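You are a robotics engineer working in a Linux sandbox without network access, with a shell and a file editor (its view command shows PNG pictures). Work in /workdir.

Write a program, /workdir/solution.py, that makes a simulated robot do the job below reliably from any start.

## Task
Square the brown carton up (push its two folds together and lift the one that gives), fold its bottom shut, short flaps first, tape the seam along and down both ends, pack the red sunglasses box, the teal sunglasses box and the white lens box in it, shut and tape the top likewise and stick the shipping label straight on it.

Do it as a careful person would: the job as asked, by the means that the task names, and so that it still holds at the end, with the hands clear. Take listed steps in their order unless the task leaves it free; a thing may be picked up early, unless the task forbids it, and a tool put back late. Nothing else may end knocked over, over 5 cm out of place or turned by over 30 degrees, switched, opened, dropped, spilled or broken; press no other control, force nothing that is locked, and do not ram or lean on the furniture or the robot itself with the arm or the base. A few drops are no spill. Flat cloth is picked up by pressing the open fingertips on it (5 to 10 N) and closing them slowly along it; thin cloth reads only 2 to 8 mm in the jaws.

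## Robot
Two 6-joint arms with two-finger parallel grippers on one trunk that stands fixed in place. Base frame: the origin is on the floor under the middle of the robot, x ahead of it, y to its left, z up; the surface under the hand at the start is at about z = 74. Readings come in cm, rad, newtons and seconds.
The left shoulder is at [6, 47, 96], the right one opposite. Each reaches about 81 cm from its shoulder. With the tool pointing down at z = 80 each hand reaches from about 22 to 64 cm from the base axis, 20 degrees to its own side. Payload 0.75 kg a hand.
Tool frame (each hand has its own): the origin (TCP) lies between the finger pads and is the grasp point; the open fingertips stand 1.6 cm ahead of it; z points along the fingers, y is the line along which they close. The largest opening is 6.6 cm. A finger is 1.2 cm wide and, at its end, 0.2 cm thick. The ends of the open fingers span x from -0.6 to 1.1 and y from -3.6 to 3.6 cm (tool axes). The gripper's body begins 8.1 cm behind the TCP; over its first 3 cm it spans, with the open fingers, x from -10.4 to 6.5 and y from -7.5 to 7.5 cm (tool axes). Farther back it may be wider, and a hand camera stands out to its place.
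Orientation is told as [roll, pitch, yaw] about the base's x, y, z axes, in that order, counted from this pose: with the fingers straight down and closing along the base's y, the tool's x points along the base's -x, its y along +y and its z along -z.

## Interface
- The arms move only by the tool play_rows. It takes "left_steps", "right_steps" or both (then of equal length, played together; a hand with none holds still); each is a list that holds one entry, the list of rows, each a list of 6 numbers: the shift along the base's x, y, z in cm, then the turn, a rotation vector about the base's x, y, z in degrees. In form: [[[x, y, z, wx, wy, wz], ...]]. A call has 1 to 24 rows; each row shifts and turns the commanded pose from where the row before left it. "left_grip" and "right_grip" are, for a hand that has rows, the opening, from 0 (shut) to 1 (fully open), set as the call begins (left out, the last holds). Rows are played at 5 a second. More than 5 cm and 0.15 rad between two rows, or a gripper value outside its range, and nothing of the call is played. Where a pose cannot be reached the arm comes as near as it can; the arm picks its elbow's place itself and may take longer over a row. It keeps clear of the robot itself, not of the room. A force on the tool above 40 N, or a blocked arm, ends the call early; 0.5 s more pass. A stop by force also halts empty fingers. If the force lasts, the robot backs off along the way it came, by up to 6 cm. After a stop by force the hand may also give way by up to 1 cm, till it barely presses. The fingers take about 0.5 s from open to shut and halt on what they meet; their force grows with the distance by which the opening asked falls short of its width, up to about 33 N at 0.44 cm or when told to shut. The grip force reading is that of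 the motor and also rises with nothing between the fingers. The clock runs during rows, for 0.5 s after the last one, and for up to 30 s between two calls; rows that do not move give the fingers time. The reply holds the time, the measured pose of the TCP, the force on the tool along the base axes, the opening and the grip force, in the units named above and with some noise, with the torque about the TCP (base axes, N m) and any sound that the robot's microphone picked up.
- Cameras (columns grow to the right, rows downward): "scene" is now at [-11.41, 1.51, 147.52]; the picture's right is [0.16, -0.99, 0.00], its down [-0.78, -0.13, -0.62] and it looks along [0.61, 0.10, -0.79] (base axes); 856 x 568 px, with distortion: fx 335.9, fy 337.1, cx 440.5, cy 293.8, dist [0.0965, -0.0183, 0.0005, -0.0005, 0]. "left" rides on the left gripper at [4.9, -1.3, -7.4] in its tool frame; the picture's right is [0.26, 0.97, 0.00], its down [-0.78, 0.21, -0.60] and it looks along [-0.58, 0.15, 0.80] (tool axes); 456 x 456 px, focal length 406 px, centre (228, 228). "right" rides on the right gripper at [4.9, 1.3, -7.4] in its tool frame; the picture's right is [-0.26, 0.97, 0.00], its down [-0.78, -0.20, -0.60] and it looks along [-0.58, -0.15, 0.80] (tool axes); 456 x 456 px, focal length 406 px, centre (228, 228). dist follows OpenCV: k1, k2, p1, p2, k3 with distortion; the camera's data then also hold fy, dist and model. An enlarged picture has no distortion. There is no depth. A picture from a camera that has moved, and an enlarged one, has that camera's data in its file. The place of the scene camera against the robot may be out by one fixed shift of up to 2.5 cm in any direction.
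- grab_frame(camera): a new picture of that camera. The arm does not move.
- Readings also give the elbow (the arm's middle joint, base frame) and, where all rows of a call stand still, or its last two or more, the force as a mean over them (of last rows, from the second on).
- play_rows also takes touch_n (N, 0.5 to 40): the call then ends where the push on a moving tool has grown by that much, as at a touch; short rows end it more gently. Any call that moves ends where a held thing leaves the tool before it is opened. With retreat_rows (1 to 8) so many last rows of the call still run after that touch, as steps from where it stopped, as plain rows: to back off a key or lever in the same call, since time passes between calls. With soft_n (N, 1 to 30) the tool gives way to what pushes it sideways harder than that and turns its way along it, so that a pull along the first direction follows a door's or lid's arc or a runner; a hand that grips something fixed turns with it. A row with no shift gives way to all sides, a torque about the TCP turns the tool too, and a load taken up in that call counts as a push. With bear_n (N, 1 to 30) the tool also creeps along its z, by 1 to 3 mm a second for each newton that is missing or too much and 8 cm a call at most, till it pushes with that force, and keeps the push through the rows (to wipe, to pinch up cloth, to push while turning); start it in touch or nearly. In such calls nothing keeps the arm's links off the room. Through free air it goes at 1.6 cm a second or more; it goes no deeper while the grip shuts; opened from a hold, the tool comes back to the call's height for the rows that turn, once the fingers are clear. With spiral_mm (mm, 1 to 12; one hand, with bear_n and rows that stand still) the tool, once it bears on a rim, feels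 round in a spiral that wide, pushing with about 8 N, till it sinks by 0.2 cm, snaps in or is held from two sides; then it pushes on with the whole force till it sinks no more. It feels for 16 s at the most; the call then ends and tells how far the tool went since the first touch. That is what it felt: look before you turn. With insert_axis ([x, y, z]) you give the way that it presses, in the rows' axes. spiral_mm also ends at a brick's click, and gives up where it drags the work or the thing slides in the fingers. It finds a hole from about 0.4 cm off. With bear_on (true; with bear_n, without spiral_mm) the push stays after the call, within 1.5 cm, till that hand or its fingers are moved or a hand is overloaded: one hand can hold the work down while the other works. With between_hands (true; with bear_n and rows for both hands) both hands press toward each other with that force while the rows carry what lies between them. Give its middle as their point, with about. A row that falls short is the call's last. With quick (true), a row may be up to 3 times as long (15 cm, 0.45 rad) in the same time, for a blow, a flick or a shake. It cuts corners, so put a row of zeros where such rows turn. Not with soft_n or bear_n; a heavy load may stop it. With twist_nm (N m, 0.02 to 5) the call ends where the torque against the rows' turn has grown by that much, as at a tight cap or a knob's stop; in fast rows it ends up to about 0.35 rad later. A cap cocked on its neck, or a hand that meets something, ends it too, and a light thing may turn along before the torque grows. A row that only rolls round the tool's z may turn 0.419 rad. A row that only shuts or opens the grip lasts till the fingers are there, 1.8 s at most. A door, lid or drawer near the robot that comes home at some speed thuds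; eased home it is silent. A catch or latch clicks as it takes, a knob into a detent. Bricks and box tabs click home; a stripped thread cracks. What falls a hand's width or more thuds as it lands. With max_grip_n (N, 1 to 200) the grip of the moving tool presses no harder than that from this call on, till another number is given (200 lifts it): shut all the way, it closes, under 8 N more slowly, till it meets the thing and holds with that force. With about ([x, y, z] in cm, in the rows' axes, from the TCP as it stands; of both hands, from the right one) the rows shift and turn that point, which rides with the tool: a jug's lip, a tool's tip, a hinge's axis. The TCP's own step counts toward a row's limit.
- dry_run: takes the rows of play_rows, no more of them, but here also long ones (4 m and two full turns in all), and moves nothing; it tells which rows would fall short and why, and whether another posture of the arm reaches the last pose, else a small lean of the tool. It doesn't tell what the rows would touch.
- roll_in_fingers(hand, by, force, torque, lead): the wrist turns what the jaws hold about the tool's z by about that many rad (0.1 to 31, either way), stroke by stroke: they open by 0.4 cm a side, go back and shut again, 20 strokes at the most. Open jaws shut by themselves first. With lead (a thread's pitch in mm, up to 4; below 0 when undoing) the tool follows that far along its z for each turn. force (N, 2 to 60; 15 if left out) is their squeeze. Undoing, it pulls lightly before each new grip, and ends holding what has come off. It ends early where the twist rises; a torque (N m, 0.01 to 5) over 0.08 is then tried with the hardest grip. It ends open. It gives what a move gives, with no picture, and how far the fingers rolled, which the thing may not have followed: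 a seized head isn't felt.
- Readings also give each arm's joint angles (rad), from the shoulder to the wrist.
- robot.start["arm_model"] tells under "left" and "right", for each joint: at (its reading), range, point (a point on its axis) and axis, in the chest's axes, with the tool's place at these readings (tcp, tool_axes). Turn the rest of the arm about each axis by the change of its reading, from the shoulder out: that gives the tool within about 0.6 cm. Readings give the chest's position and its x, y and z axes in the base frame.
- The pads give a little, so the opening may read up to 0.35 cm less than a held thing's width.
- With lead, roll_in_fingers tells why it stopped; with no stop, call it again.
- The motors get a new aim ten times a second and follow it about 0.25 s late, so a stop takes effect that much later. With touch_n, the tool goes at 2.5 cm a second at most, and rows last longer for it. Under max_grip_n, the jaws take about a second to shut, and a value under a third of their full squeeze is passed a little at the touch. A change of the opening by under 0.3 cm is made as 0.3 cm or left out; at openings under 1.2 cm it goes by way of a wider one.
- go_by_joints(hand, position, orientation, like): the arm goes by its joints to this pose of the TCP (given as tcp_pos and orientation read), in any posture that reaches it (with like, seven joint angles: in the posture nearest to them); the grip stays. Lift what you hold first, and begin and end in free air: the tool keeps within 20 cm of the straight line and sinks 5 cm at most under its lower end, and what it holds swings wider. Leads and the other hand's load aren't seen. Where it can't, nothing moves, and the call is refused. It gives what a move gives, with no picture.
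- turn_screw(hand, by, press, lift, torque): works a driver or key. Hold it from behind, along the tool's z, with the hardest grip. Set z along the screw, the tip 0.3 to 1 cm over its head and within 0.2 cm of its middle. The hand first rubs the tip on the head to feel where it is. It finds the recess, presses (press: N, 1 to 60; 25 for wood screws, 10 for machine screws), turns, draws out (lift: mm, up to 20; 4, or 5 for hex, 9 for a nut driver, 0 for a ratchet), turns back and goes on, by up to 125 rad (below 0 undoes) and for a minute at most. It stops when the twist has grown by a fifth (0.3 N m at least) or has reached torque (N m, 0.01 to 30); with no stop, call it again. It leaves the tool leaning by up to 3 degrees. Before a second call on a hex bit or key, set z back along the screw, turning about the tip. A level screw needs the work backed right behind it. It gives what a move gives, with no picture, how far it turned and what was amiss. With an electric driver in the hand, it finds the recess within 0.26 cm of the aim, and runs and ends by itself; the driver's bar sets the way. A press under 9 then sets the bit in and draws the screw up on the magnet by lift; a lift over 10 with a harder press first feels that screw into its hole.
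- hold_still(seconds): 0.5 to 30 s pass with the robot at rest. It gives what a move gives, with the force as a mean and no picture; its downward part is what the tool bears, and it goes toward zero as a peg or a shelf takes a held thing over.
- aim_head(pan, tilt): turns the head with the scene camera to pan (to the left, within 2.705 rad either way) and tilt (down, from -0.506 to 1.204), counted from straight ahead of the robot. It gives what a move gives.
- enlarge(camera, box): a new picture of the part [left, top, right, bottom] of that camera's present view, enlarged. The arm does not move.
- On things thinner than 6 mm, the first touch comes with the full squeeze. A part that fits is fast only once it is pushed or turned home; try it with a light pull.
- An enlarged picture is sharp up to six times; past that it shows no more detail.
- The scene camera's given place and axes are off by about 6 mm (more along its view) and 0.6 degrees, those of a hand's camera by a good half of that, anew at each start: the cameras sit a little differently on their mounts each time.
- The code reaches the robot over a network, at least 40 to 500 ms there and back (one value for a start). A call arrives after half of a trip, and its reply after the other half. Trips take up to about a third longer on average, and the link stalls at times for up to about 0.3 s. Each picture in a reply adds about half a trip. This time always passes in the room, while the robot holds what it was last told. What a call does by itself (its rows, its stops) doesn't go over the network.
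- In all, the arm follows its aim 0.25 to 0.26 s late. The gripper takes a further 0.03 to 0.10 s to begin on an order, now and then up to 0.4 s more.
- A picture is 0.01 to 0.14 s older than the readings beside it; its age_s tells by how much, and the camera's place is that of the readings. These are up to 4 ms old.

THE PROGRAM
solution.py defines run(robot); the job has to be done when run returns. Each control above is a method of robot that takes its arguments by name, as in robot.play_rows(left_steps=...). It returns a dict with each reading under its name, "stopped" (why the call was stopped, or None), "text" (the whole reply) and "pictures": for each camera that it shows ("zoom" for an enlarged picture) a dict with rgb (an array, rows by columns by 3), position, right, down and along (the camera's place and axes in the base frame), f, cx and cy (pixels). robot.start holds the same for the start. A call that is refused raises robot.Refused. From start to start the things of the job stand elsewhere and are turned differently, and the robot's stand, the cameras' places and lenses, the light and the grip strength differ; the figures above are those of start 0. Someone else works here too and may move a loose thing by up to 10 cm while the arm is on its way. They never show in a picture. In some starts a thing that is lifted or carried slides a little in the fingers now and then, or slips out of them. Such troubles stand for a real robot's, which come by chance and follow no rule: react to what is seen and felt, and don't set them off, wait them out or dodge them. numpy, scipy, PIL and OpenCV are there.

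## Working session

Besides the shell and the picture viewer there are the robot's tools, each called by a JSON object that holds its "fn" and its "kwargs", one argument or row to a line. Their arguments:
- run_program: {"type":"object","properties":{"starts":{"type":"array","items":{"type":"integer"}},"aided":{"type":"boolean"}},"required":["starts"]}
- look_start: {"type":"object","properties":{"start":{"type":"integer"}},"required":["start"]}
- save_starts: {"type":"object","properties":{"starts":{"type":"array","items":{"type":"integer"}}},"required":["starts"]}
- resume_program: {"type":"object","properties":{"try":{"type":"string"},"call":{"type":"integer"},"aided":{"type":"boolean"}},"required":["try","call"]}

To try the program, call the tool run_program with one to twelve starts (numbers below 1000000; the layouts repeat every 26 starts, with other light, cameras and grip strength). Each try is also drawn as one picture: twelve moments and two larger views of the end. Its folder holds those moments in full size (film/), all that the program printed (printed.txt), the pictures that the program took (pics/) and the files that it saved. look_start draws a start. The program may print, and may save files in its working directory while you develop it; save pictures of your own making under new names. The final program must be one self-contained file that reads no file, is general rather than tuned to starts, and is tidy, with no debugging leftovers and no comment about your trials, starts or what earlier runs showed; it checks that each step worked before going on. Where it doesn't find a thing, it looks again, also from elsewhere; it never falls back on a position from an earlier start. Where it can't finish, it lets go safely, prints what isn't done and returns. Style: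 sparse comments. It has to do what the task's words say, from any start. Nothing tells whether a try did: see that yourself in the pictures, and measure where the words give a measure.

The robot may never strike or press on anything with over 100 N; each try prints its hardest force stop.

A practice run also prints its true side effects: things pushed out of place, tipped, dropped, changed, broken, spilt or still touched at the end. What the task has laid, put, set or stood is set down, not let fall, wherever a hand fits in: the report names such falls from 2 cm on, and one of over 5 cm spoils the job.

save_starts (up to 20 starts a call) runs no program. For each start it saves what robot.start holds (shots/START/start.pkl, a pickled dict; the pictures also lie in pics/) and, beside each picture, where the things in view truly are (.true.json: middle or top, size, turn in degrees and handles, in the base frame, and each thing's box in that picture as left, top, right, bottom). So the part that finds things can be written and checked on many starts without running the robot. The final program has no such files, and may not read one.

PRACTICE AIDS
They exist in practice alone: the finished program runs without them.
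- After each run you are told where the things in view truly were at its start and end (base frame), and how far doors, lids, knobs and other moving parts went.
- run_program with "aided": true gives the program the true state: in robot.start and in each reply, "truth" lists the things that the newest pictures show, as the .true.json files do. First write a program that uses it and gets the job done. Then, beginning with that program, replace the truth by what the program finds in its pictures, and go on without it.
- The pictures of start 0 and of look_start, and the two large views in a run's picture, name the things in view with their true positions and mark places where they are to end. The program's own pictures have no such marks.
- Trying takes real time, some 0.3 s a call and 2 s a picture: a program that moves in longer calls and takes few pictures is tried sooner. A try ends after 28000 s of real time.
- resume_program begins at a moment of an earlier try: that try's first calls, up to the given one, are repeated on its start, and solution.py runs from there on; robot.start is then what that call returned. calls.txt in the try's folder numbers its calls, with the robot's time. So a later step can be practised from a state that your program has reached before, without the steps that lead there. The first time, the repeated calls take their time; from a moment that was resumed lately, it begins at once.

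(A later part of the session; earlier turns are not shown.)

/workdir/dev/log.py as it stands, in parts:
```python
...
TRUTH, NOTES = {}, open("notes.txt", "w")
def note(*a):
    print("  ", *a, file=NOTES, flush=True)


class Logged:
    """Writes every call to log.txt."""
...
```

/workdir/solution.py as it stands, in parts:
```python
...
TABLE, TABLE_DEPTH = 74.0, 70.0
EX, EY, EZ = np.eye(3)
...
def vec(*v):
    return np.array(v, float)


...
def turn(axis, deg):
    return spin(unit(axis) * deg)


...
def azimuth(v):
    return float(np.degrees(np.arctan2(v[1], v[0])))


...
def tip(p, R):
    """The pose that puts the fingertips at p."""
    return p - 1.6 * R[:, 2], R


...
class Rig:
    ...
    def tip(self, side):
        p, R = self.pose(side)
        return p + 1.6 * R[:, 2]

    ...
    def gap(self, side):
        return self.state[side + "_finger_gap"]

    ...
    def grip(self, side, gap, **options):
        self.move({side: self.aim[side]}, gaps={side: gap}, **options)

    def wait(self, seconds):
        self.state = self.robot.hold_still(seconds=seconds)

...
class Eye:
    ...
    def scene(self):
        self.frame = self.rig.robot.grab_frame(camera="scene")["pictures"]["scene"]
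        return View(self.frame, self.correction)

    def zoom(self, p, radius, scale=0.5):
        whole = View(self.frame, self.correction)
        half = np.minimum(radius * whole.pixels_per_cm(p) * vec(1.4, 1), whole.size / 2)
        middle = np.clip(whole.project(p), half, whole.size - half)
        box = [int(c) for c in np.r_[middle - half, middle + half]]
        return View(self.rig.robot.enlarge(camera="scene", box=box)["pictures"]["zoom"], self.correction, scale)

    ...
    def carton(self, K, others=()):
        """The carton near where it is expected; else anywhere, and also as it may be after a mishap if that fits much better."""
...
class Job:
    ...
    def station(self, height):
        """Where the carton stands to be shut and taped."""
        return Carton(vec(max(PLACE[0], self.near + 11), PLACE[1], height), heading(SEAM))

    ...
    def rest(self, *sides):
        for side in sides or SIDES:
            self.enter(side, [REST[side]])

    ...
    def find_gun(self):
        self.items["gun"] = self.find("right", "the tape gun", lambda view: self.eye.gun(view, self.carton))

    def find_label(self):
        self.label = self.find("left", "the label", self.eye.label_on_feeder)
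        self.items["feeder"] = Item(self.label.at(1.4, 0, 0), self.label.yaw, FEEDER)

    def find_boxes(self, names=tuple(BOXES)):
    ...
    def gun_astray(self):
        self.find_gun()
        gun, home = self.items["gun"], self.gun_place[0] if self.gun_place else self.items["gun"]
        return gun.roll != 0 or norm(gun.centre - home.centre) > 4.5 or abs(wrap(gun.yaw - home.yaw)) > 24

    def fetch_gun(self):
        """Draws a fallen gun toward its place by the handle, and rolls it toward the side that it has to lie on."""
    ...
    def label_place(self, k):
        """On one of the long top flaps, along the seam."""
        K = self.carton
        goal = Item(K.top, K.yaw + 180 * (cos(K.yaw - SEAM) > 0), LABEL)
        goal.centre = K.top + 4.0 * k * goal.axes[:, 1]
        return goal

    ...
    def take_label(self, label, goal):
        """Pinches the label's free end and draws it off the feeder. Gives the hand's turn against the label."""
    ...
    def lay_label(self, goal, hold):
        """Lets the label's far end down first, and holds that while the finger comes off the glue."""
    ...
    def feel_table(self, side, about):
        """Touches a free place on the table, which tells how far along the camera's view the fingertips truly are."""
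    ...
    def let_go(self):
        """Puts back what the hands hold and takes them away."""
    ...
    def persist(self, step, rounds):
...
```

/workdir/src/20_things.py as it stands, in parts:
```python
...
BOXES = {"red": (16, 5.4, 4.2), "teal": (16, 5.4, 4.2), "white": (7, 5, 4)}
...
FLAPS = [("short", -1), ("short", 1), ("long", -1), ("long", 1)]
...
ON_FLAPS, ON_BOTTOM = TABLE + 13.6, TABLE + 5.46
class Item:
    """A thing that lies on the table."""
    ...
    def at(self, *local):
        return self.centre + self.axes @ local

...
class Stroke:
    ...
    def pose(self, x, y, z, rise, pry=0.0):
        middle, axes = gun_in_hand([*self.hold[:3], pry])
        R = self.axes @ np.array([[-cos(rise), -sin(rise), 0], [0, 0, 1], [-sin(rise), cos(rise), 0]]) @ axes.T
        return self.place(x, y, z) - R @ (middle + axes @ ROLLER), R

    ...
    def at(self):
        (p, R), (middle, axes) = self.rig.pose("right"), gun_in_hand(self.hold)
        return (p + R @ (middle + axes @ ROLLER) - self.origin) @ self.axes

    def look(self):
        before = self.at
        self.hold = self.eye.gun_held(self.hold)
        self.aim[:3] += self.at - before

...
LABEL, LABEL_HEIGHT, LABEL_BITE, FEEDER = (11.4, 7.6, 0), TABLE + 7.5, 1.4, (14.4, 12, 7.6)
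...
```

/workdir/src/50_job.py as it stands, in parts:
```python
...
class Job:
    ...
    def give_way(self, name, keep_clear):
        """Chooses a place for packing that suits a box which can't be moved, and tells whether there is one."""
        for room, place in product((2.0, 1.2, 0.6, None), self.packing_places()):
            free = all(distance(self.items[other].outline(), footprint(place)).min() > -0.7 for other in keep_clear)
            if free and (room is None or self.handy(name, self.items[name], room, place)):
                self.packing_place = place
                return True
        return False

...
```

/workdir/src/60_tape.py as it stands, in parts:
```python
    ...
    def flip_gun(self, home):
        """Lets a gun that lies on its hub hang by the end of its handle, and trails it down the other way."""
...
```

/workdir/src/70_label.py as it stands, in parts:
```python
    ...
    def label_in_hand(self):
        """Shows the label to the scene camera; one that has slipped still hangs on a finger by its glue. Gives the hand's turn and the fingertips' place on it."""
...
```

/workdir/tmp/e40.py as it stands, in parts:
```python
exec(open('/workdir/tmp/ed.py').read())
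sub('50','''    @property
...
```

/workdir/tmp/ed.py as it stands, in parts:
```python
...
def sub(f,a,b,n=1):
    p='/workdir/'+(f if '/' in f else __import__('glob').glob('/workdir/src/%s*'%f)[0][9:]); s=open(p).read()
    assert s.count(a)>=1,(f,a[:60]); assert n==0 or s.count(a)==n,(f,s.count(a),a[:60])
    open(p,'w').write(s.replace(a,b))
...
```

```bash
cd /workdir && python3 - <<'EOF'
exec(open('/workdir/tmp/ed.py').read())
sub('50','product((2.0, 1.2, 0.6, None)','product((1.2, 0.6, None)')
EOF
cat src/70_label.py; cat dev/lab.py; cat dev/log.py; cat dev/drop.py; grep -n "def label_held" -A32 src/40_eye.py
```

```text
    # ------------------------------------------------------------ the label

    def label_place(self):
        """On one of the long top flaps, along the seam."""
        K = self.carton
        goal = Item(K.top, K.yaw + 180 * (cos(K.yaw - SEAM) > 0), LABEL)
        goal.centre = K.top - 3.8 * goal.axes[:, 1]
        return goal

    def pressing(self, goal, others=None):
        options = []
        for lean, aside, q in product((10, 20, 30, 40), range(-30, 31, 15), (1, -1)):
            R = tool(-cos(lean) * EZ - sin(lean) * goal.axes[:, 0] + sin(aside) * goal.axes[:, 1], q * goal.axes[:, 1])
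            options.append((abs(lean - 20) / 60 + abs(aside) / 20, [tip(goal.at(x, 0, z), R) for x, z in ((4, 7), (2.5, 0), (-4.5, 0))]))
        return self.plan("right", options, self.around("carton"), 4.0, others)

    def take_label(self):
        """Pinches the label's free end and draws it off the feeder. A hand's camera tells its distance best, the scene camera its turn."""
        rig, goal = self.rig, self.label_place()
        near = self.eye.sheet(self.peek("left", self.label.centre, far=26), self.label.centre, self.label.yaw) or self.label
        label = Item(near.centre, self.label.yaw, LABEL)
        grip, way = level(label.at(LABEL_BITE - LABEL[0] / 2, 0, 0), LABEL_HEIGHT), label.axes[:, 0]
        options = []
        for aside, q, dip in product(range(-45, 46, 15), (1, -1), (18, 25)):
            hold = tool(heading(aside), q * EZ)
            path = [tip(grip - back * way + up * EZ, label.axes @ turn(EY, dip) @ hold) for back, up in ((5, 8), (4, 0), (0, 0), (4, 3), (8, 10))]
            laying = merit("left", [tip(goal.at(-4.4, 0, z), goal.axes @ turn(EY, 30) @ hold) for z in (14, 0)], self.around("carton"), 3.0)
            options += [(abs(aside) / 30 + dip / 50 - min(laying, 1), path, hold, (aside, q, dip))] * int(laying > 0)
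        path, self.label_hold, _ = self.plan("left", options, self.around(), 3.0)
        self.enter("left", path, 3.5)
        rig.move({"left": path[1]}, speed=6)
        rig.settle("left", path[1][0])
        rig.nudge("left", 4 * way, speed=4)
        rig.settle("left", path[2][0])
        rig.grip("left", 0, max_grip_n=200)
        self.eye.show("pinched", grip, 9)
        with suppress(Slipped):
            rig.move({"left": path[3]}, speed=3)
        rig.move({"left": path[4]}, speed=3)

    def label_in_hand(self):
        """Shows the label to the scene camera; one that has slipped still hangs on a finger by its glue. Gives the hand's turn and the fingertips' place on it."""
        rig, options = self.rig, []
        rig.grip("left", 0, max_grip_n=200)
        rig.load["left"] = LABEL_BALLS
        for x, y, yaw in product((38, 43), (8, 15, 22), range(-95, 0, 15)):
            pose = tip(vec(x, y, 93), turn(EZ, yaw) @ turn(EY, -8) @ self.label_hold)
            turning = min(np.abs(q - rig.joints("left")).max() for q in postures("left", *pose)[0])
            options.append((turning / 60 + max(0, 2 - clearance(rig.balls("left", pose), self.around())), [pose], yaw))
        path, yaw = self.plan("left", options, self.around())
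        self.enter("left", path, 0)
        rig.wait(1)
        yaw = azimuth(rig.pose("left")[1] @ self.label_hold[0])
        seen = self.eye.label_held(yaw)
        if seen is None:
            rig.load["left"] = NO_LOAD
            return None
        along, across, twist = seen * (np.abs(seen) > (0.7, 0.7, 4))
        return turn(EZ, -twist) @ self.label_hold, vec(LABEL_BITE - along, -across, 0)

    def lay_label(self, hold, bite):
        """Lets the label's far end down first, and holds that while the finger comes off the glue."""
        self.keep_track()
        rig, goal, free = self.rig, self.label_place(), LABEL[0] - bite[0]
        way = goal.axes[:, 0]

        def held(droop):
            return tip(goal.at(5.6 - free * cos(droop), bite[1], free * sin(droop)), goal.axes @ turn(EY, 30) @ hold)

        press = self.pressing(goal, [arm_balls("left", *held(8), 3.0)] * 2 + [arm_balls("left", *REST["left"])])
        self.approach({"left": [shifted(held(45), 6 * EZ), held(5)]}, None)
        rig.move({"left": shifted(held(45), 2.5 * EZ)}, speed=4)
        rig.settle("left", held(45)[0] + 2.5 * EZ)
        lag = level(rig.aim["left"][0] - held(45)[0], 0)
        rig.move({"left": [shifted(held(t), lag) for t in (45, 32, 20, 10)]}, speed=2.5)
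        self.enter("right", press, 4.0)
        rig.move({"right": shifted(press[1], 2 * EZ)}, speed=5)
        rig.touch("right", -4 * EZ)
        rig.nudge("right", -1.6 * EZ, speed=3)
        self.eye.show("pressed", goal.centre, 10)
        rig.grip("left", 1.5)
        rig.load["left"] = NO_LOAD
        rig.nudge("left", -4.5 * way, speed=2)
        self.eye.show("left", goal.centre, 10)
        rig.nudge("left", -3 * way + 6 * EZ, speed=6)
        rig.nudge("right", 7 * EZ, speed=6)

    def rub_label(self, label):
        rig, press = self.rig, self.pressing(label)
        self.approach({"right": press}, 4.0)
        rig.move({"right": tip(label.at(4.5, 0, 2), press[1][1])}, speed=6)
        rig.touch("right", -4 * EZ)
        depth = rig.tip("right")[2] - label.centre[2] - 1.5
        rig.move({"right": [tip(label.at(x, 0, depth + z), press[1][1]) for x in np.linspace(4.5, -4.5, 5) for z in (3.5, 0, 0, 3.5)]}, speed=4)
        rig.nudge("right", 5 * EZ)


def run(robot):
    j = Job(Logged(robot)); rig = j.rig
    j.persist(j.calibrate, 2); j.look(); j.find_label()
    label = j.label; j.carton = j.station(ON_BOTTOM); j.carton.flaps = dict.fromkeys(FLAPS, 90.0)
    goal = j.label_place(-1); way = label.axes[:, 0]
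    def tell(tag):
        j.eye.zoom(label.at(-5, 0, 1), 9)
        t = TRUTH.get("shipping label", {})
        note(tag, rig.robot.n, "tip", (rig.tip("left") - label.centre) @ label.axes, "gap", rig.gap("left"), rig.force("left").round(), "label", (vec(*t["centre"]) - label.centre) @ label.axes, t["yaw"], t["tilt"], t["foot_top_z"])
    grip = level(label.at(-4.6, 0, 0), LABEL_HEIGHT)
    options = []
    for aside, q, dip in product((0, -15, 15, -30, 30), (1, -1), (25,)):
        hold = tool(heading(aside), q * EZ)
        R = label.axes @ turn(EY, dip) @ hold
        path = [tip(grip - back * way + up * EZ, R) for back, up in ((5, 8), (4, 0), (0, 0), (4, 3), (8, 10))]
        path += [tip(goal.at(-4.4, 0, z), goal.axes @ turn(EY, 30) @ hold) for z in (14, 0)]
        options.append((abs(aside) / 30 + dip / 50, path, hold, (aside, q, dip)))
    path, hold, _ = j.plan("left", options, j.around("carton"), 3.0)
    j.enter("left", path, 3.5)
    rig.move({"left": path[1]}, speed=6)
    rig.settle("left", path[1][0])
    rig.nudge("left", 4 * way, speed=4)
    tell("in")
    rig.grip("left", 0, max_grip_n=200)
    tell("shut")
    for leg in (3, 3, 4):
        try:
            rig.move({"left": path[3:5] if leg == 3 and not rig.lost else path[4]}, speed=3)
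            tell("drawn"); break
        except Slipped:
            tell("SLIPPED")
    j.eye.zoom(rig.tip("left"), 14); j.eye.hand("left")
    j.enter("left", path[5:]); j.eye.zoom(rig.tip("left"), 14); j.eye.hand("left"); note("end", rig.robot.n, rig.tip("left"), TRUTH.get("shipping label"))


np.set_printoptions(suppress=True, precision=2, linewidth=200, legacy="1.25")
TRUTH, NOTES = {}, open("notes.txt", "w")


def note(*a):
    print("  ", *a, file=NOTES, flush=True)


class Logged:
    """Writes every call to log.txt."""
    def __init__(self, robot):
        self.r, self.start, self.Refused, self.n, self.f, self.rig = robot, robot.start, robot.Refused, 0, open("log.txt", "w"), None

    def __getattr__(self, name):
        def call(**kw):
            s = getattr(self.r, name)(**kw)
            self.n += 1
            if "truth" in s:
                TRUTH.update({t["name"].replace("brown carton ", ""): dict(t, n=self.n) for t in s["truth"]})
            line = "%d %s %s" % (self.n, name[:5], {k: (round(v, 2) if isinstance(v, float) else v) for k, v in kw.items() if "steps" not in k and k not in ("position", "orientation", "like", "box")} or "")
            for side in SIDES:
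                if side + "_steps" in kw or kw.get("hand") == side or name == "hold_still":
                    R = Rotation.from_euler("xyz", s[side + "_orientation"]).as_matrix() @ DOWN
                    d = np.sum(kw.get(side + "_steps", [[[0] * 6]])[0], 0)
                    line += " %s d%s tip%s F%s g%.1f" % (side[0].upper(), np.round(d[:3], 1), np.round(vec(*s[side + "_tcp_pos"]) + 1.6 * R[:, 2], 1), np.round(s[side + "_wrist_force"]), s[side + "_finger_gap"])
            self.f.write(line + (" STOP " + str(s["stopped"]) if s.get("stopped") else "") + " " + str(s.get("sound", "") or "") + "\n")
            if "out of reach" in s.get("text", ""):
                self.f.write("   TEXT " + " ".join(l for l in s["text"].splitlines() if "reach" in l)[:600] + str([np.degrees(s[k + "_joint angles"]).round() for k in SIDES]) + "\n")
            self.f.flush()
            return s
        return call


def mark(j, tag):
    """A point to resume from."""
    import pickle
    if not isinstance(j.rig.robot, Logged):
        return
    def flat(o):
        return ("obj", type(o).__name__, {k: v for k, v in o.__dict__.items() if k != "rgb"}) if isinstance(o, (Item, Carton, View)) else {k: flat(v) for k, v in o.items()} if isinstance(o, dict) else type(o)(map(flat, o)) if type(o) in (tuple, list) else o
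    n = j.rig.robot.n + globals().get("BASE", 0)
    keep = {"job": flat({k: v for k, v in j.__dict__.items() if k not in ("rig", "eye")}), "order": j.rig.order, "offsets": j.rig.offsets, "lost": j.rig.lost, "load": j.rig.load, "n": n,
            "eye": flat({k: v for k, v in j.eye.__dict__.items() if k in ("correction", "near", "edge", "sightings", "touches")})}
    if keep["eye"].get("frame"): keep["eye"]["frame"] = dict(keep["eye"]["frame"], rgb=np.zeros((568, 856, 3), np.uint8)[:0])
    pickle.dump(keep, open("mark_%d.pkl" % n, "wb"))
    note("MARK", tag, n, "t=%.0f" % j.rig.state["clock"])
    j.rig.robot.f.write("MARK %s\n" % tag)


def resumed(robot):
    import pickle, base64
    global BASE
    def back(o):
        if isinstance(o, tuple) and len(o) == 3 and isinstance(o[0], str) and o[0] == "obj":
            x = object.__new__(globals()[o[1]]); x.__dict__.update(o[2]); return x
        return {k: back(v) for k, v in o.items()} if isinstance(o, dict) else type(o)(map(back, o)) if type(o) in (tuple, list) else o
    keep = pickle.loads(base64.b64decode(STATE))
    j = Job(Logged(robot))
    j.__dict__.update(back(keep["job"])); j.eye.__dict__.update(back(keep["eye"]))
    j.eye.scene()
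    j.rig.order, j.rig.offsets, j.rig.lost, BASE = keep["order"], keep["offsets"], keep["lost"], keep["n"]
    j.rig.load = keep.get("load", j.rig.load)
    return j




def show(self, tag, p=None, r=24):
    if tag == "wall":
        s, was = p, p.hold
        free = s.at; s.hold = self.gun_held(was); A = s.axes.T @ self.rig.pose("right")[1] @ gun_in_hand(s.hold)[1]
        note("WALL", self.rig.robot.n, "aim", s.aim, "free", free, "true", s.at, "rise %.0f" % np.degrees(np.arctan2(-A[2, 0], -A[0, 0])), "axis", A[:, 2]); s.hold = was
        return
    t = {k.replace(" flap", "").replace("bottom", "B").replace("top", "T"): round(v["now"]) for k, v in TRUTH.items() if "now" in v and v["n"] >= self.rig.robot.n - 3}
    if any(w in tag for w in SHOW):
        self.zoom(vec(42, -10, 85) if p is None else p, r)
        note("show", tag, self.rig.robot.n)


Eye.show, SHOW, TROUBLES, LAST = show, ("inside", "hanging", "before pinch", "clasp 3"), 6, 99
_persist_look = Job.look


def look(self):
    K = _persist_look(self)
    t = TRUTH.get("brown carton", {})
    a = {k.split()[0][0] + k.split()[1][0]: round(v["now"]) for k, v in TRUTH.items() if "now" in v and v["n"] >= self.rig.robot.n - 2}
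    note("LOOK", self.rig.robot.n + globals().get("BASE", 0), "lies" if K.lies else "z%.0f" % K.middle[2], Eye.row(K).round(1), "| truth", t.get("centre"), t.get("yaw"), str(a).replace("'", "").replace(": ", ""))
    return K


Job.look = look


def run(robot):
    import time
    j = resumed(robot) if "STATE" in globals() and robot.start["clock"] > 1 else Job(Logged(robot))
    steps, persist = j.steps()[getattr(j, "stage", 0):LAST + 1], j.persist
    Job.steps = lambda self: steps
    count = iter(range(getattr(j, "stage", 0), 99))

    def staged(self, step, rounds):
        self.stage = next(count)
        return persist(step, rounds)
    Job.persist = staged
    print("UNDONE", j.work(), "cpu", round(time.process_time()))


def run(robot):
    j = Job(Logged(robot)); rig = j.rig
    j.persist(j.calibrate, 2); j.look(); j.find_gun(); j.find_label(); j.find_boxes()
    label = j.eye.sheet(j.peek("left", j.label.centre, far=26), j.label.centre, j.label.yaw); j.rest()
    note("LABEL", j.label.centre, label and label.centre, TRUTH.get("shipping label", {}).get("centre"))
    dice = np.random.default_rng(int(100 * rig.reading("left")[0][0] + j.label.centre[1]))
    def truth(tag):
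        t = TRUTH.get("red tape gun", {}); g = j.items.get("gun")
        note(tag, rig.robot.n, g and (g.centre.round(1), round(g.yaw), g.roll), "| truth", t.get("centre"), t.get("yaw"), t.get("tilt"))
    for trial in range(4):
        try:
            j.find_gun(); j.take_gun()
            s = Stroke(j.eye, j.station(ON_BOTTOM)); path = s.path(); via = shifted(path[0], vec(-10, -14, 0))
            qa, qb = rig.joints("right"), roomiest("right", [via] + path)[1]
            t = dice.uniform(0.35, 1)
            if qa[4] * qb[4] > 0 and t < 0.9:
                rig.move({"right": [reached("right", qa + u * (qb - qa)) for u in np.linspace(0, t, 12)[1:]]}, speed=10, turning=20)
            else:
                j.enter("right", [via] + path)
            rig.grip("right", OPEN); rig.load["right"] = np.zeros((0, 4)); note("DROP", t)
        except (Trouble, robot.Refused) as e:
            note("TROUBLE take", e); j.let_go()
        for _ in range(5):
            try:
                j.rest(); astray = j.gun_astray(); truth("SEEN")
                if not astray: break
                j.fetch_gun()
            except (Trouble, robot.Refused) as e:
                note("TROUBLE", rig.robot.n, e); j.let_go()
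                if isinstance(e, NoWay) or "seen" in str(e): return
        else:
            return
133:    def label_held(self, yaw):
134-        """Of a label that the left hand holds out flat: how far it is shifted along and across, and turned, from the usual hold."""
135-        p = self.rig.tip("left")
136-
137-        def shape(q):
138-            x, y = headings(yaw + q[:, 2]), headings(yaw + q[:, 2] + 90)
139-            along = cos(q[:, 3:]) * x - sin(q[:, 3:]) * EZ
140-            middle = p + q[:, :1] * x + q[:, 1:2] * y + (LABEL[0] / 2 - LABEL_BITE) * along
141-            return np.stack([middle, LABEL[0] / 2 * along, LABEL[1] / 2 * y], 1)[:, None], np.ones((1, 5))
142-
143-        view = self.zoom(p + 4 * heading(yaw), 13)
144-        q, score, share = Match(view, p, "white", 0.25, self.arms(view)).search(shape, (0, 0, 0, 8), (0.8, 0.8, 25, 10), 1500)
145-        note("in hand", q, score, share)
146-        return q[:3] if share > 0.5 and score > 18 else None
147-
148-    def label_on_feeder(self, view):
149-        dark, front = blur(view.colour("black"), 1), np.array([(-3.5, y, -z) for y in (-2, 0, 2) for z in (4, 5, 6)])
150-        spots = [p for p in self.spots(view, view.colour("white"), LABEL_HEIGHT, 8) if view.at(dark, p + front).mean() > 0.25]
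151-        return next(filter(None, (self.sheet(view, p, 0) for p in spots)), None)
152-
153-    def label_on(self, K):
154-        view = self.scene()
155-        spots = self.spots(view, view.colour("white"), K.top[2], 8, within=block(K.top, K.axes, (26, 19, 2)))
156-        return self.sheet(view, spots[0], K.yaw) if spots else None
157-
158-    @staticmethod
159-    def hub_error(view, gun):
160-        """How far the red hub of a gun that lies on its side is seen from where it should be."""
161-        hub = gun.at(*GUN_PARTS[1][0])
162-        least, errors = 8 * view.pixels_per_cm(hub) ** 2, []
163-        red = blobs(opened(view.colour("red") > 0.5, 3), least)
164-        for ring in blobs(view.colour("orange") > 0.5, least) if not gun.roll else ():
165-            hull = cv2.convexHull(ring.astype(np.int32))
```

```bash
cd /workdir && cat src/60_tape.py
```

```text
    # ------------------------------------------------------------ the tape

    def take_gun(self):
        rig = self.rig
        gun, options = self.items["gun"], []
        for twist in range(-12, 13, 4) if gun.roll == 0 else ():
            at = gun.at(*GUN_GRIP), turn(EZ, twist) @ gun.axes @ GUN_TAKEN
            options.append((abs(twist) / 25, [shifted(at, z * EZ) for z in (15, 9, 0)]))
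        path = self.plan("right", options, self.around("gun"), 4.6)
        self.enter("right", path[1:], 4.6)
        if self.reach_down("right", path[2], 7) and norm(self.eye.hub_error(self.eye.zoom(gun.centre, 20), gun)) < 1.2:
            rig.settle("right", path[2][0])
            rig.grip("right", 0, max_grip_n=200)
            note("gap gun", rig.gap("right"))
        if abs(rig.gap("right") - GUN_HANDLE[1]) > 0.7:
            rig.grip("right", 4.6)
            rig.nudge("right", 9 * EZ, speed=4)
            raise Trouble("the tape gun isn't where it was")
        self.gun_place = self.gun_place or (gun, rig.aim["right"])
        del self.items["gun"]
        self.source["right"] = None
        rig.nudge("right", 15 * EZ, speed=4)
        middle, axes = gun_in_hand(GUN_HOLD)
        rig.load["right"] = np.c_[middle + GUN_BALLS[:, :3] @ axes.T, GUN_BALLS[:, 3]]

    def return_gun(self):
        rig, (gun, at) = self.rig, self.gun_place
        self.enter("right", [shifted(at, 15 * EZ), at])
        rig.move({"right": shifted(at, 6 * EZ)}, speed=4)
        rig.move({"right": at}, speed=2)
        self.eye.show("gun down", gun.centre, 16)
        rig.grip("right", 4.6)
        rig.load["right"], self.items["gun"] = NO_LOAD, gun
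        rig.nudge("right", 10 * EZ, speed=4)

    def gun_astray(self):
        self.find_gun()
        gun, home = self.items["gun"], self.gun_place[0] if self.gun_place else self.items["gun"]
        return gun.roll != 0 or norm(gun.centre - home.centre) > 4.5 or abs(wrap(gun.yaw - home.yaw)) > 24

    def fetch_gun(self):
        """Draws a fallen gun toward its place by the handle, and rolls it toward the side that it has to lie on."""
        rig, gun, blocks = self.rig, self.items["gun"], self.around("gun")
        home, roll, options = self.gun_place[0] if self.gun_place else gun, gun.roll / 2 if gun.rise else gun.roll, []
        if gun.roll == 180:
            with suppress(NoPlan):
                return self.flip_gun(home)
        for share, yaw in product((1, 0.7, 0.4), range(-180, 181, 30)):
            turning = wrap(home.yaw - gun.yaw) + yaw
            way = [resting_gun(gun.centre + t * share * (home.centre - gun.centre), gun.yaw + s * turning, gun.roll, gun.rise)
                   for t, s in ((0, 0), (0.35, 0.1), (0.7, 0.4), (0.9, 0.7), (1, 1))]
            rolled = [resting_gun(way[-1].centre, way[-1].yaw, r, gun.rise) for r in np.linspace(gun.roll, roll, 3)[1:]]
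            room = min(distance(g.centre + GUN_BALLS[:, :3] @ g.axes.T, b).min() for g in way[2:] + rolled for b in blocks) - 3
            for x, lean, q, aside in product((-5.5, -9), range(-45, 46, 15), (1, -1), (0, -18, 18)) if abs(turning) < 200 else ():
                grasp = vec(x, -1.7, 0), gun.axes.T @ tool(sin(lean) * heading(gun.yaw) - cos(lean) * EZ, q * gun.axes[:, 2 if gun.rise else 1])
                path = [gun.held(grasp, 9), gun.held(grasp)] + [g.held(grasp, 2.5) for g in way] + [g.held(grasp, 1) for g in rolled]
                path[:3] = [(p, turn(gun.axes[:, 0], aside) @ R) for p, R in path[:3]]
                cost = 3 * (1 - share) + abs(yaw) / (150 if gun.roll else 40) + max(0, 2 - room) + abs(lean - 10) / 60 - x / 8 + abs(aside) / 12
                options.append((cost, path + [backed(path[-1], 7)], (share, yaw, roll, x, lean, q, aside)))
        self.lead_gun(self.plan("right", options, blocks, 5.0)[0])

    def flip_gun(self, home):
        """Lets a gun that lies on its hub hang by the end of its handle, and trails it down the other way."""
        gun, blocks, options = self.items["gun"], self.around("gun"), []
        for dx, dy, yaw in product((0, -5, -10), (0, -7, -14, 7), range(-90, 91, 30)):
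            goal = resting_gun(home.centre + vec(dx, dy, 0), home.yaw + yaw)
            room = min(distance(goal.centre + GUN_BALLS[:, :3] @ goal.axes.T, b).min() for b in blocks) - 3
            rim = min(goal.centre[0] - self.near - 8, goal.centre[1] - self.edge + 108)
            for lean, q, less in product(range(-45, 46, 15), (1, -1), (0, 3)) if min(room, rim) > 0 else ():
                taken = gun.at(less - 12, -1.7, 0), tool(sin(lean) * heading(gun.yaw) - cos(lean) * EZ, q * gun.axes[:, 1])
                down = [(level(goal.at(x + less * k, -1.7, 0), TABLE + z - less * np.sqrt(1 - k * k)), tool(0.3 * k * goal.axes[:, 0] - EZ, q * goal.axes[:, 1]))
                        for x, z, k in ((18, 31, 0), (2.5, 25.5, 0.5), (-5.5, 19, 0.8), (-10.5, 10, 0.97), (-12.5, 3.4, 1))]
                up = [(level(taken[0] + t * (down[0][0] - taken[0]), TABLE + z), tool(k * taken[1][:, 2] - EZ, taken[1][:, 1])) for t, z, k in ((0.1, 14, 2), (0.55, 28 - less, 0))]
                cost = np.hypot(dx, dy) / 8 + abs(yaw) / 60 + max(0, 3 - room) / 2 + abs(lean) / 60 + less / 3
                options.append((cost, [shifted(taken, 9 * EZ), taken, *up, *down, backed(down[-1], 7)], (dx, dy, yaw, lean, q, less)))
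        self.lead_gun(self.plan("right", options, blocks, 5.0)[0])

    def lead_gun(self, path):
        rig = self.rig
        self.done.append("fetch")
        self.enter("right", path, OPEN)
        if self.reach_down("right", path[1], 6):
            del self.items["gun"]
            rig.grip("right", 0, max_grip_n=200)
            note("gap gun", rig.gap("right"))
            if rig.gap("right") > 1:
                rig.move({"right": path[2:-1]}, speed=6, turning=20)
            rig.grip("right", OPEN)
        rig.move({"right": backed(rig.aim["right"], 8)}, speed=5)

    def hold_seam(self, stroke):
        """Presses both long flaps shut with the left fingers, near the end that is taped last."""
        rig, (way, across, _) = self.rig, stroke.axes.T
        gun = np.vstack([rig.balls("right", stroke.pose(x, 0, 1, stroke.TOP), 2.2) for x in (-13, -7, -2)])
        options = []
        for lean, q, x in product((20, 30, 40, 50), (1, -1), (7, 8.5, 10)):
            R = tool(-cos(lean) * EZ - sin(lean) * way, q * across)
            options.append((lean / 60 + (x - 7) / 6, [tip(stroke.place(x, 0, z), R) for z in (9, 3, 0)]))
        hold = self.plan("left", options, self.around("carton"), OPEN, [gun])
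        self.enter("left", hold, OPEN)
        rig.move({"left": hold[1]}, speed=5)
        rig.move({"left": shifted(hold[2], 0.5 * EZ)}, speed=3, gaps={"left": 4.0})
        rig.move({"left": shifted(hold[2], -2.2 * EZ)}, speed=3, gaps={"left": 3.0})
        if rig.tip("left")[2] > stroke.origin[2] + 1.5:
            raise Trouble("the long flaps don't go down")

    def keep_track(self):
        """Follows the carton, whose flaps are shut now, if it has given way to a hand."""
        K = self.carton
        K.flaps = dict.fromkeys(FLAPS, 90.0)
        q = self.eye.carton_moved(K, 0.7)
        if q:
            self.carton = Carton(level(q, K.middle[2]), heading(q[2]), EZ, K.corner, K.flaps)
        return self.carton

    def beside(self, stroke):
        """The left hand's way to hold the carton down beside the seam."""
        rig, (way, across, _) = self.rig, stroke.axes.T
        gun = np.vstack([rig.balls("right", pose) for pose in stroke.path()[3:]])
        options = []
        for lean, aside, q, x in product((20, 30, 40, 50), range(-30, 31, 15), (1, -1), (-3, 0, 3, 6)):
            R = tool(-cos(lean) * EZ + sin(lean) * across + sin(aside) * way, q * way)
            options.append((lean / 80 + abs(aside) / 60, [tip(stroke.place(x, -6.3, z), R) for z in (6.5, 0)]))
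        return self.plan("left", options, self.around("carton"), 4.0, [gun])

    def lay_tape(self, stroke):
        """Rolls up one end, along the seam and down the other end. Weak jaws give way early, so they lean on the ends further."""
        rig, end = self.rig, stroke.END
        weakness = np.clip(33 - rig.state["right_gripper_force"], 0, 6)
        more = np.minimum(weakness * vec(0.16, 0.04) + 0.6 * self.bare, (2.7, 1.4))
        self.hold_seam(stroke)
        stroke.lay_on(self.keep_track())
        beside = self.beside(stroke)
        path = stroke.path()
        self.enter("right", [shifted(path[0], vec(-10, -14, 0))] + path)
        rig.move({"right": path[0]}, speed=10)
        stroke.look()
        stroke.step(0, -6)
        stroke.go(-end - 2, stroke.DOWN, stroke.steepest())
        stroke.wall(1, more[0], -0.2, 1.2, 2.2, 3.2)
        stroke.follow(self.keep_track())
        stroke.go(-10.6, 2.3, stroke.TOP)
        for x in (-10.8, -10.8, -11.3, -8, -5.5, -3):
            stroke.along(x)
        rig.move({"left": [shifted(rig.aim["left"], 4 * EZ), shifted(rig.aim["left"], 8 * EZ + 2 * stroke.axes[:, 0])]}, speed=6)
        self.enter("left", beside, 4.0)
        rig.move({"left": shifted(beside[1], -1.4 * EZ)}, speed=4)
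        stroke.follow(self.keep_track())
        for x in (-3, 0, 3, 6, 9, 11, 11.5):
            stroke.along(x)
        stroke.step(0, 4.5)
        stroke.go(end + 1.8, 2, stroke.NEAR)
        stroke.go(end + 1.5, -2, stroke.NEAR)
        stroke.wall(-1, more[1], -1, -4)
        stroke.wall(-1, 0.4, stroke.DOWN - 1)
        stroke.step(2.5, 0)
        stroke.step(0, 4)
        stroke.step(0, 10.5, 46)
        self.eye.show("taped", stroke.origin, 20)
        rig.nudge("left", 6 * EZ, speed=6)
        self.rest("left")
        rig.move({"right": [stroke.pose(x, 0, 9, rise) for x, rise in ((8, 52), (0, 70), (-12, 90))]}, speed=10, turning=20)

    def tape_seen(self, stroke):
        """Where there is tape: along the seam, down the far end and down the near end."""
        way, across, _ = stroke.axes.T
        view, end, depths = self.eye.zoom(stroke.origin, 20), Carton.LONG + Carton.BOARD, (1.4, 3.1, 5)
        top = self.eye.tape_on_top(view, [stroke.place(x, 0, 0) for x in range(-11, 12, 2)], across)
        ends = np.zeros((2, 3), bool)
        if top.sum() > 6:
            ends[1] = self.eye.tape_on_wall(view, [stroke.place(end, 0, -z) for z in depths], across)
            view = self.peek("right", stroke.place(-end, 0, -2), unit(EZ - way), 24)
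            ends[0] = self.eye.tape_on_wall(view, [stroke.place(-end, 0, -z) for z in depths], across)
        note("tape", top.astype(int), *ends.astype(int))
        return top, ends

    # ------------------------------------------------------------ moving the shut carton

    def clasp(self, steps, swings):
        """Takes the carton by its ends, between two finger pads, and carries it through the steps.

        Each gives the point between the pads, the carton's turn about the upright and the part of the hands' roll."""
        K, rig, ends = self.carton, self.rig, self.ends("short")
        axis = np.cross(EZ, K.b * np.sign(K.b[0]))

        def options(side):
            _, u, _ = K.hinge(*ends[side])
            for first, swing, q in product(range(-60, 16, 15), swings, (1, -1)):
                R = tool(sin(50) * u - cos(50) * EZ, q * (cos(50) * u + sin(50) * EZ))
                path = []
                for p, yaw, part in steps:
                    S = turn(EZ, yaw) @ turn(axis, first + part * swing) @ R
                    path.append(tip(p - 12.36 * turn(EZ, yaw) @ u + OPEN / 2 * q * S[:, 1], S))
                cost = (swings[0] - swing) / 50 + abs(first + 0.4 * swings[0]) / 100
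                ready = [shifted(path[0], 4 * EZ - 5.5 * u), shifted(path[0], -2.5 * u)]
                yield cost, ready + path + [shifted(path[-1], -4.5 * turn(EZ, yaw) @ u)], u, (first, swing, q)

        plan = self.pair(options, self.around("carton"), OPEN)
        paths, inward = ({s: plan[s][i] for s in SIDES} for i in (0, 1))
        self.approach(paths, OPEN)
        rig.move({s: paths[s][1] for s in SIDES}, speed=6)
        for s in SIDES:
            rig.settle(s, paths[s][1][0])
        spans = []
        while len(spans) < 3 or spans[-3] - spans[-1] > 0.5 or spans[-1] > 2.5:
            if spans and spans[-1] < 5 and min(-rig.force(s) @ inward[s] for s in SIDES) > 19:
                break
            if len(spans) > 10:
                raise Trouble("the carton isn't between the hands")
            rig.move({s: shifted(rig.aim[s], (0.5 if spans else 1.5) * inward[s]) for s in SIDES}, speed=3)
            spans.append(sum((paths[s][2][0] - rig.pose(s)[0]) @ inward[s] for s in SIDES))
        lag = {s: rig.aim[s][0] - paths[s][2][0] for s in SIDES}
        for i, (_, yaw, _) in enumerate(steps[1:] + steps[-1:]):
            rig.move({s: shifted(paths[s][3 + i], turn(EZ, yaw) @ lag[s]) for s in SIDES}, speed=4, turning=15)
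            self.eye.show("clasp %d" % i, K.middle, 24)
        rig.move({s: [shifted(rig.aim[s], z * EZ - 3 * turn(EZ, steps[-1][1]) @ inward[s]) for z in (3, 7)] for s in SIDES})

    def shift(self, goal):
        K = self.carton
        start, end, yaw = K.top - 3 * EZ, goal.top - 3 * EZ, wrap(goal.yaw - K.yaw, 180)
        self.clasp([(start, 0, 0), (start + 2.5 * EZ, 0, 0), (end + 2.5 * EZ, yaw, 0), (end, yaw, 0)], (0,))
        self.carton = Carton(goal.middle, heading(K.yaw + yaw), EZ, K.corner, K.flaps)

    def tip_over(self, place, yaw):
        """Lifts the carton by a top corner of each end and rolls it onto its side, where it then lies at about this place and turn."""
        K = self.carton
        twist, back = wrap(yaw - K.yaw, 180), K.b * np.sign(K.b[0])
        away = turn(EZ, twist) @ back
        axis, edge = np.cross(EZ, away), level(place, TABLE) - 9.6 * away
        start = K.top - 6.3 * back - 2.3 * EZ
        over = [edge + turn(axis, t - 90) @ (16.8 * away + 15.2 * EZ) for t in (32, 45, 60, 76, 90)]
        steps = [(start, 0, 0), (start + 4 * EZ, 0, 0.25), (level((start + over[0]) / 2, over[0][2] + 1.5), twist / 2, 0.6), (over[0] + 1.5 * EZ, twist, 1)]
        self.clasp(steps + [(p, twist, 1) for p in over[1:]], (75, 60, 45, 30))
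        self.carton = Carton.lying(edge + 13.6 * away, azimuth(away) - 90, 90, True)
```

```bash
cd /workdir && cat > dev/lab.py <<'EOF'


def run(robot):
    global resting_gun
    j = Job(Logged(robot)); rig = j.rig
    j.persist(j.calibrate, 2); j.look(); j.find_gun(); j.find_label(); j.find_boxes()
    j.feel_table("left", np.mean([j.items[name].centre for name in BOXES], axis=0)); j.feel_table("right", j.items["gun"].at(-10, 6, 0))
    flat = j.carton

    def tell(tag, got=None):
        j.eye.scene()
        t = TRUTH.get("shipping label", {})
        yaw = azimuth(rig.pose("left")[1] @ j.label_hold[0])
        note(tag, rig.robot.n, "got", got and (got[1].round(1), round(azimuth(rig.pose("left")[1] @ got[0][0]), 1)), "hand yaw", round(yaw, 1), "gap", rig.gap("left"),
             "| truth rel", ((vec(*t["centre"]) - rig.tip("left")) @ turn(EZ, yaw)).round(1), t["yaw"], t["tilt"], t["foot_top_z"])

    try:
        j.carton = j.station(ON_BOTTOM); j.carton.flaps = dict.fromkeys(FLAPS, 90.0)
        j.take_label()
        got = j.label_in_hand(); tell("HELD", got)
        rig.grip("left", 3); rig.wait(2); j.rest(); 
        got = j.label_in_hand(); tell("AGAIN", got)
        if got:
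            W = j.carton
            goal = Item(vec(*flat.middle[:2], TABLE + 0.7) - vec(6, 0, 0), j.label_place().yaw, LABEL)
            j.carton = flat; j.keep_track = lambda: None; j.label_place = lambda: goal; moved, j.eye.carton_moved = j.eye.carton_moved, lambda *a: None
            j.lay_label(*got); j.rest(); j.eye.zoom(goal.centre, 14)
            t = TRUTH["shipping label"]; note("LAID", rig.robot.n, goal.centre, goal.yaw, "| truth", t["centre"], t["yaw"], t["tilt"], t["foot_top_z"])
    except (Trouble, robot.Refused) as e:
        note("TROUBLE label", rig.robot.n, e); j.let_go()
    j.carton = flat; j.rest()

    def truth(tag):
        t = TRUTH.get("red tape gun", {}); g = j.items.get("gun")
        note(tag, rig.robot.n, g and (g.centre.round(1), round(g.yaw), g.roll, g.rise), "| truth", t.get("centre"), t.get("yaw"), t.get("tilt"))

    j.find_gun(); home = j.items["gun"]; j.gun_place = home, None; real = resting_gun
    for trial in range(2):
        try:
            j.find_gun()
            resting_gun = lambda c, yaw: real(c, yaw, 180)
            j.flip_gun(Item(home.centre + vec(3, 0, 0), home.yaw + 40 * trial, (1, 1, 1)))
        except (Trouble, robot.Refused) as e:
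            note("TROUBLE make", e); j.let_go()
        finally:
            resting_gun = real
        for _ in range(5):
            try:
                j.rest(); astray = j.gun_astray(); truth("SEEN")
                if not astray: break
                j.fetch_gun()
            except (Trouble, robot.Refused) as e:
                note("TROUBLE", rig.robot.n, e); j.let_go()
                if isinstance(e, NoWay) or "seen" in str(e): return
        else:
            return
EOF
grep -n "def resting_gun" -A10 src/20_things.py; ./b.sh dev/log.py dev/lab.py; python3 -c "import ast;ast.parse(open('solution.py').read())"; python3 -m pyflakes solution.py 2>/dev/null | head
```

```text
140:def resting_gun(p, yaw, roll=0, rise=0):
141-    gun = Item(p, yaw, GUN)
142-    gun.axes, gun.roll, gun.rise = gun.axes @ turn(EY, -rise) @ turn(EX, roll), roll, rise
143-    gun.centre[2] = TABLE + 0.5 * abs(cos(roll)) - (GUN_SKIN[:, :3] @ gun.axes[2]).min()
144-    return gun
145-
146-
147-def gun_blocks(centre, axes):
148-    return [block(centre + axes @ at, axes, size) for at, size in GUN_PARTS]
149-
150-
```

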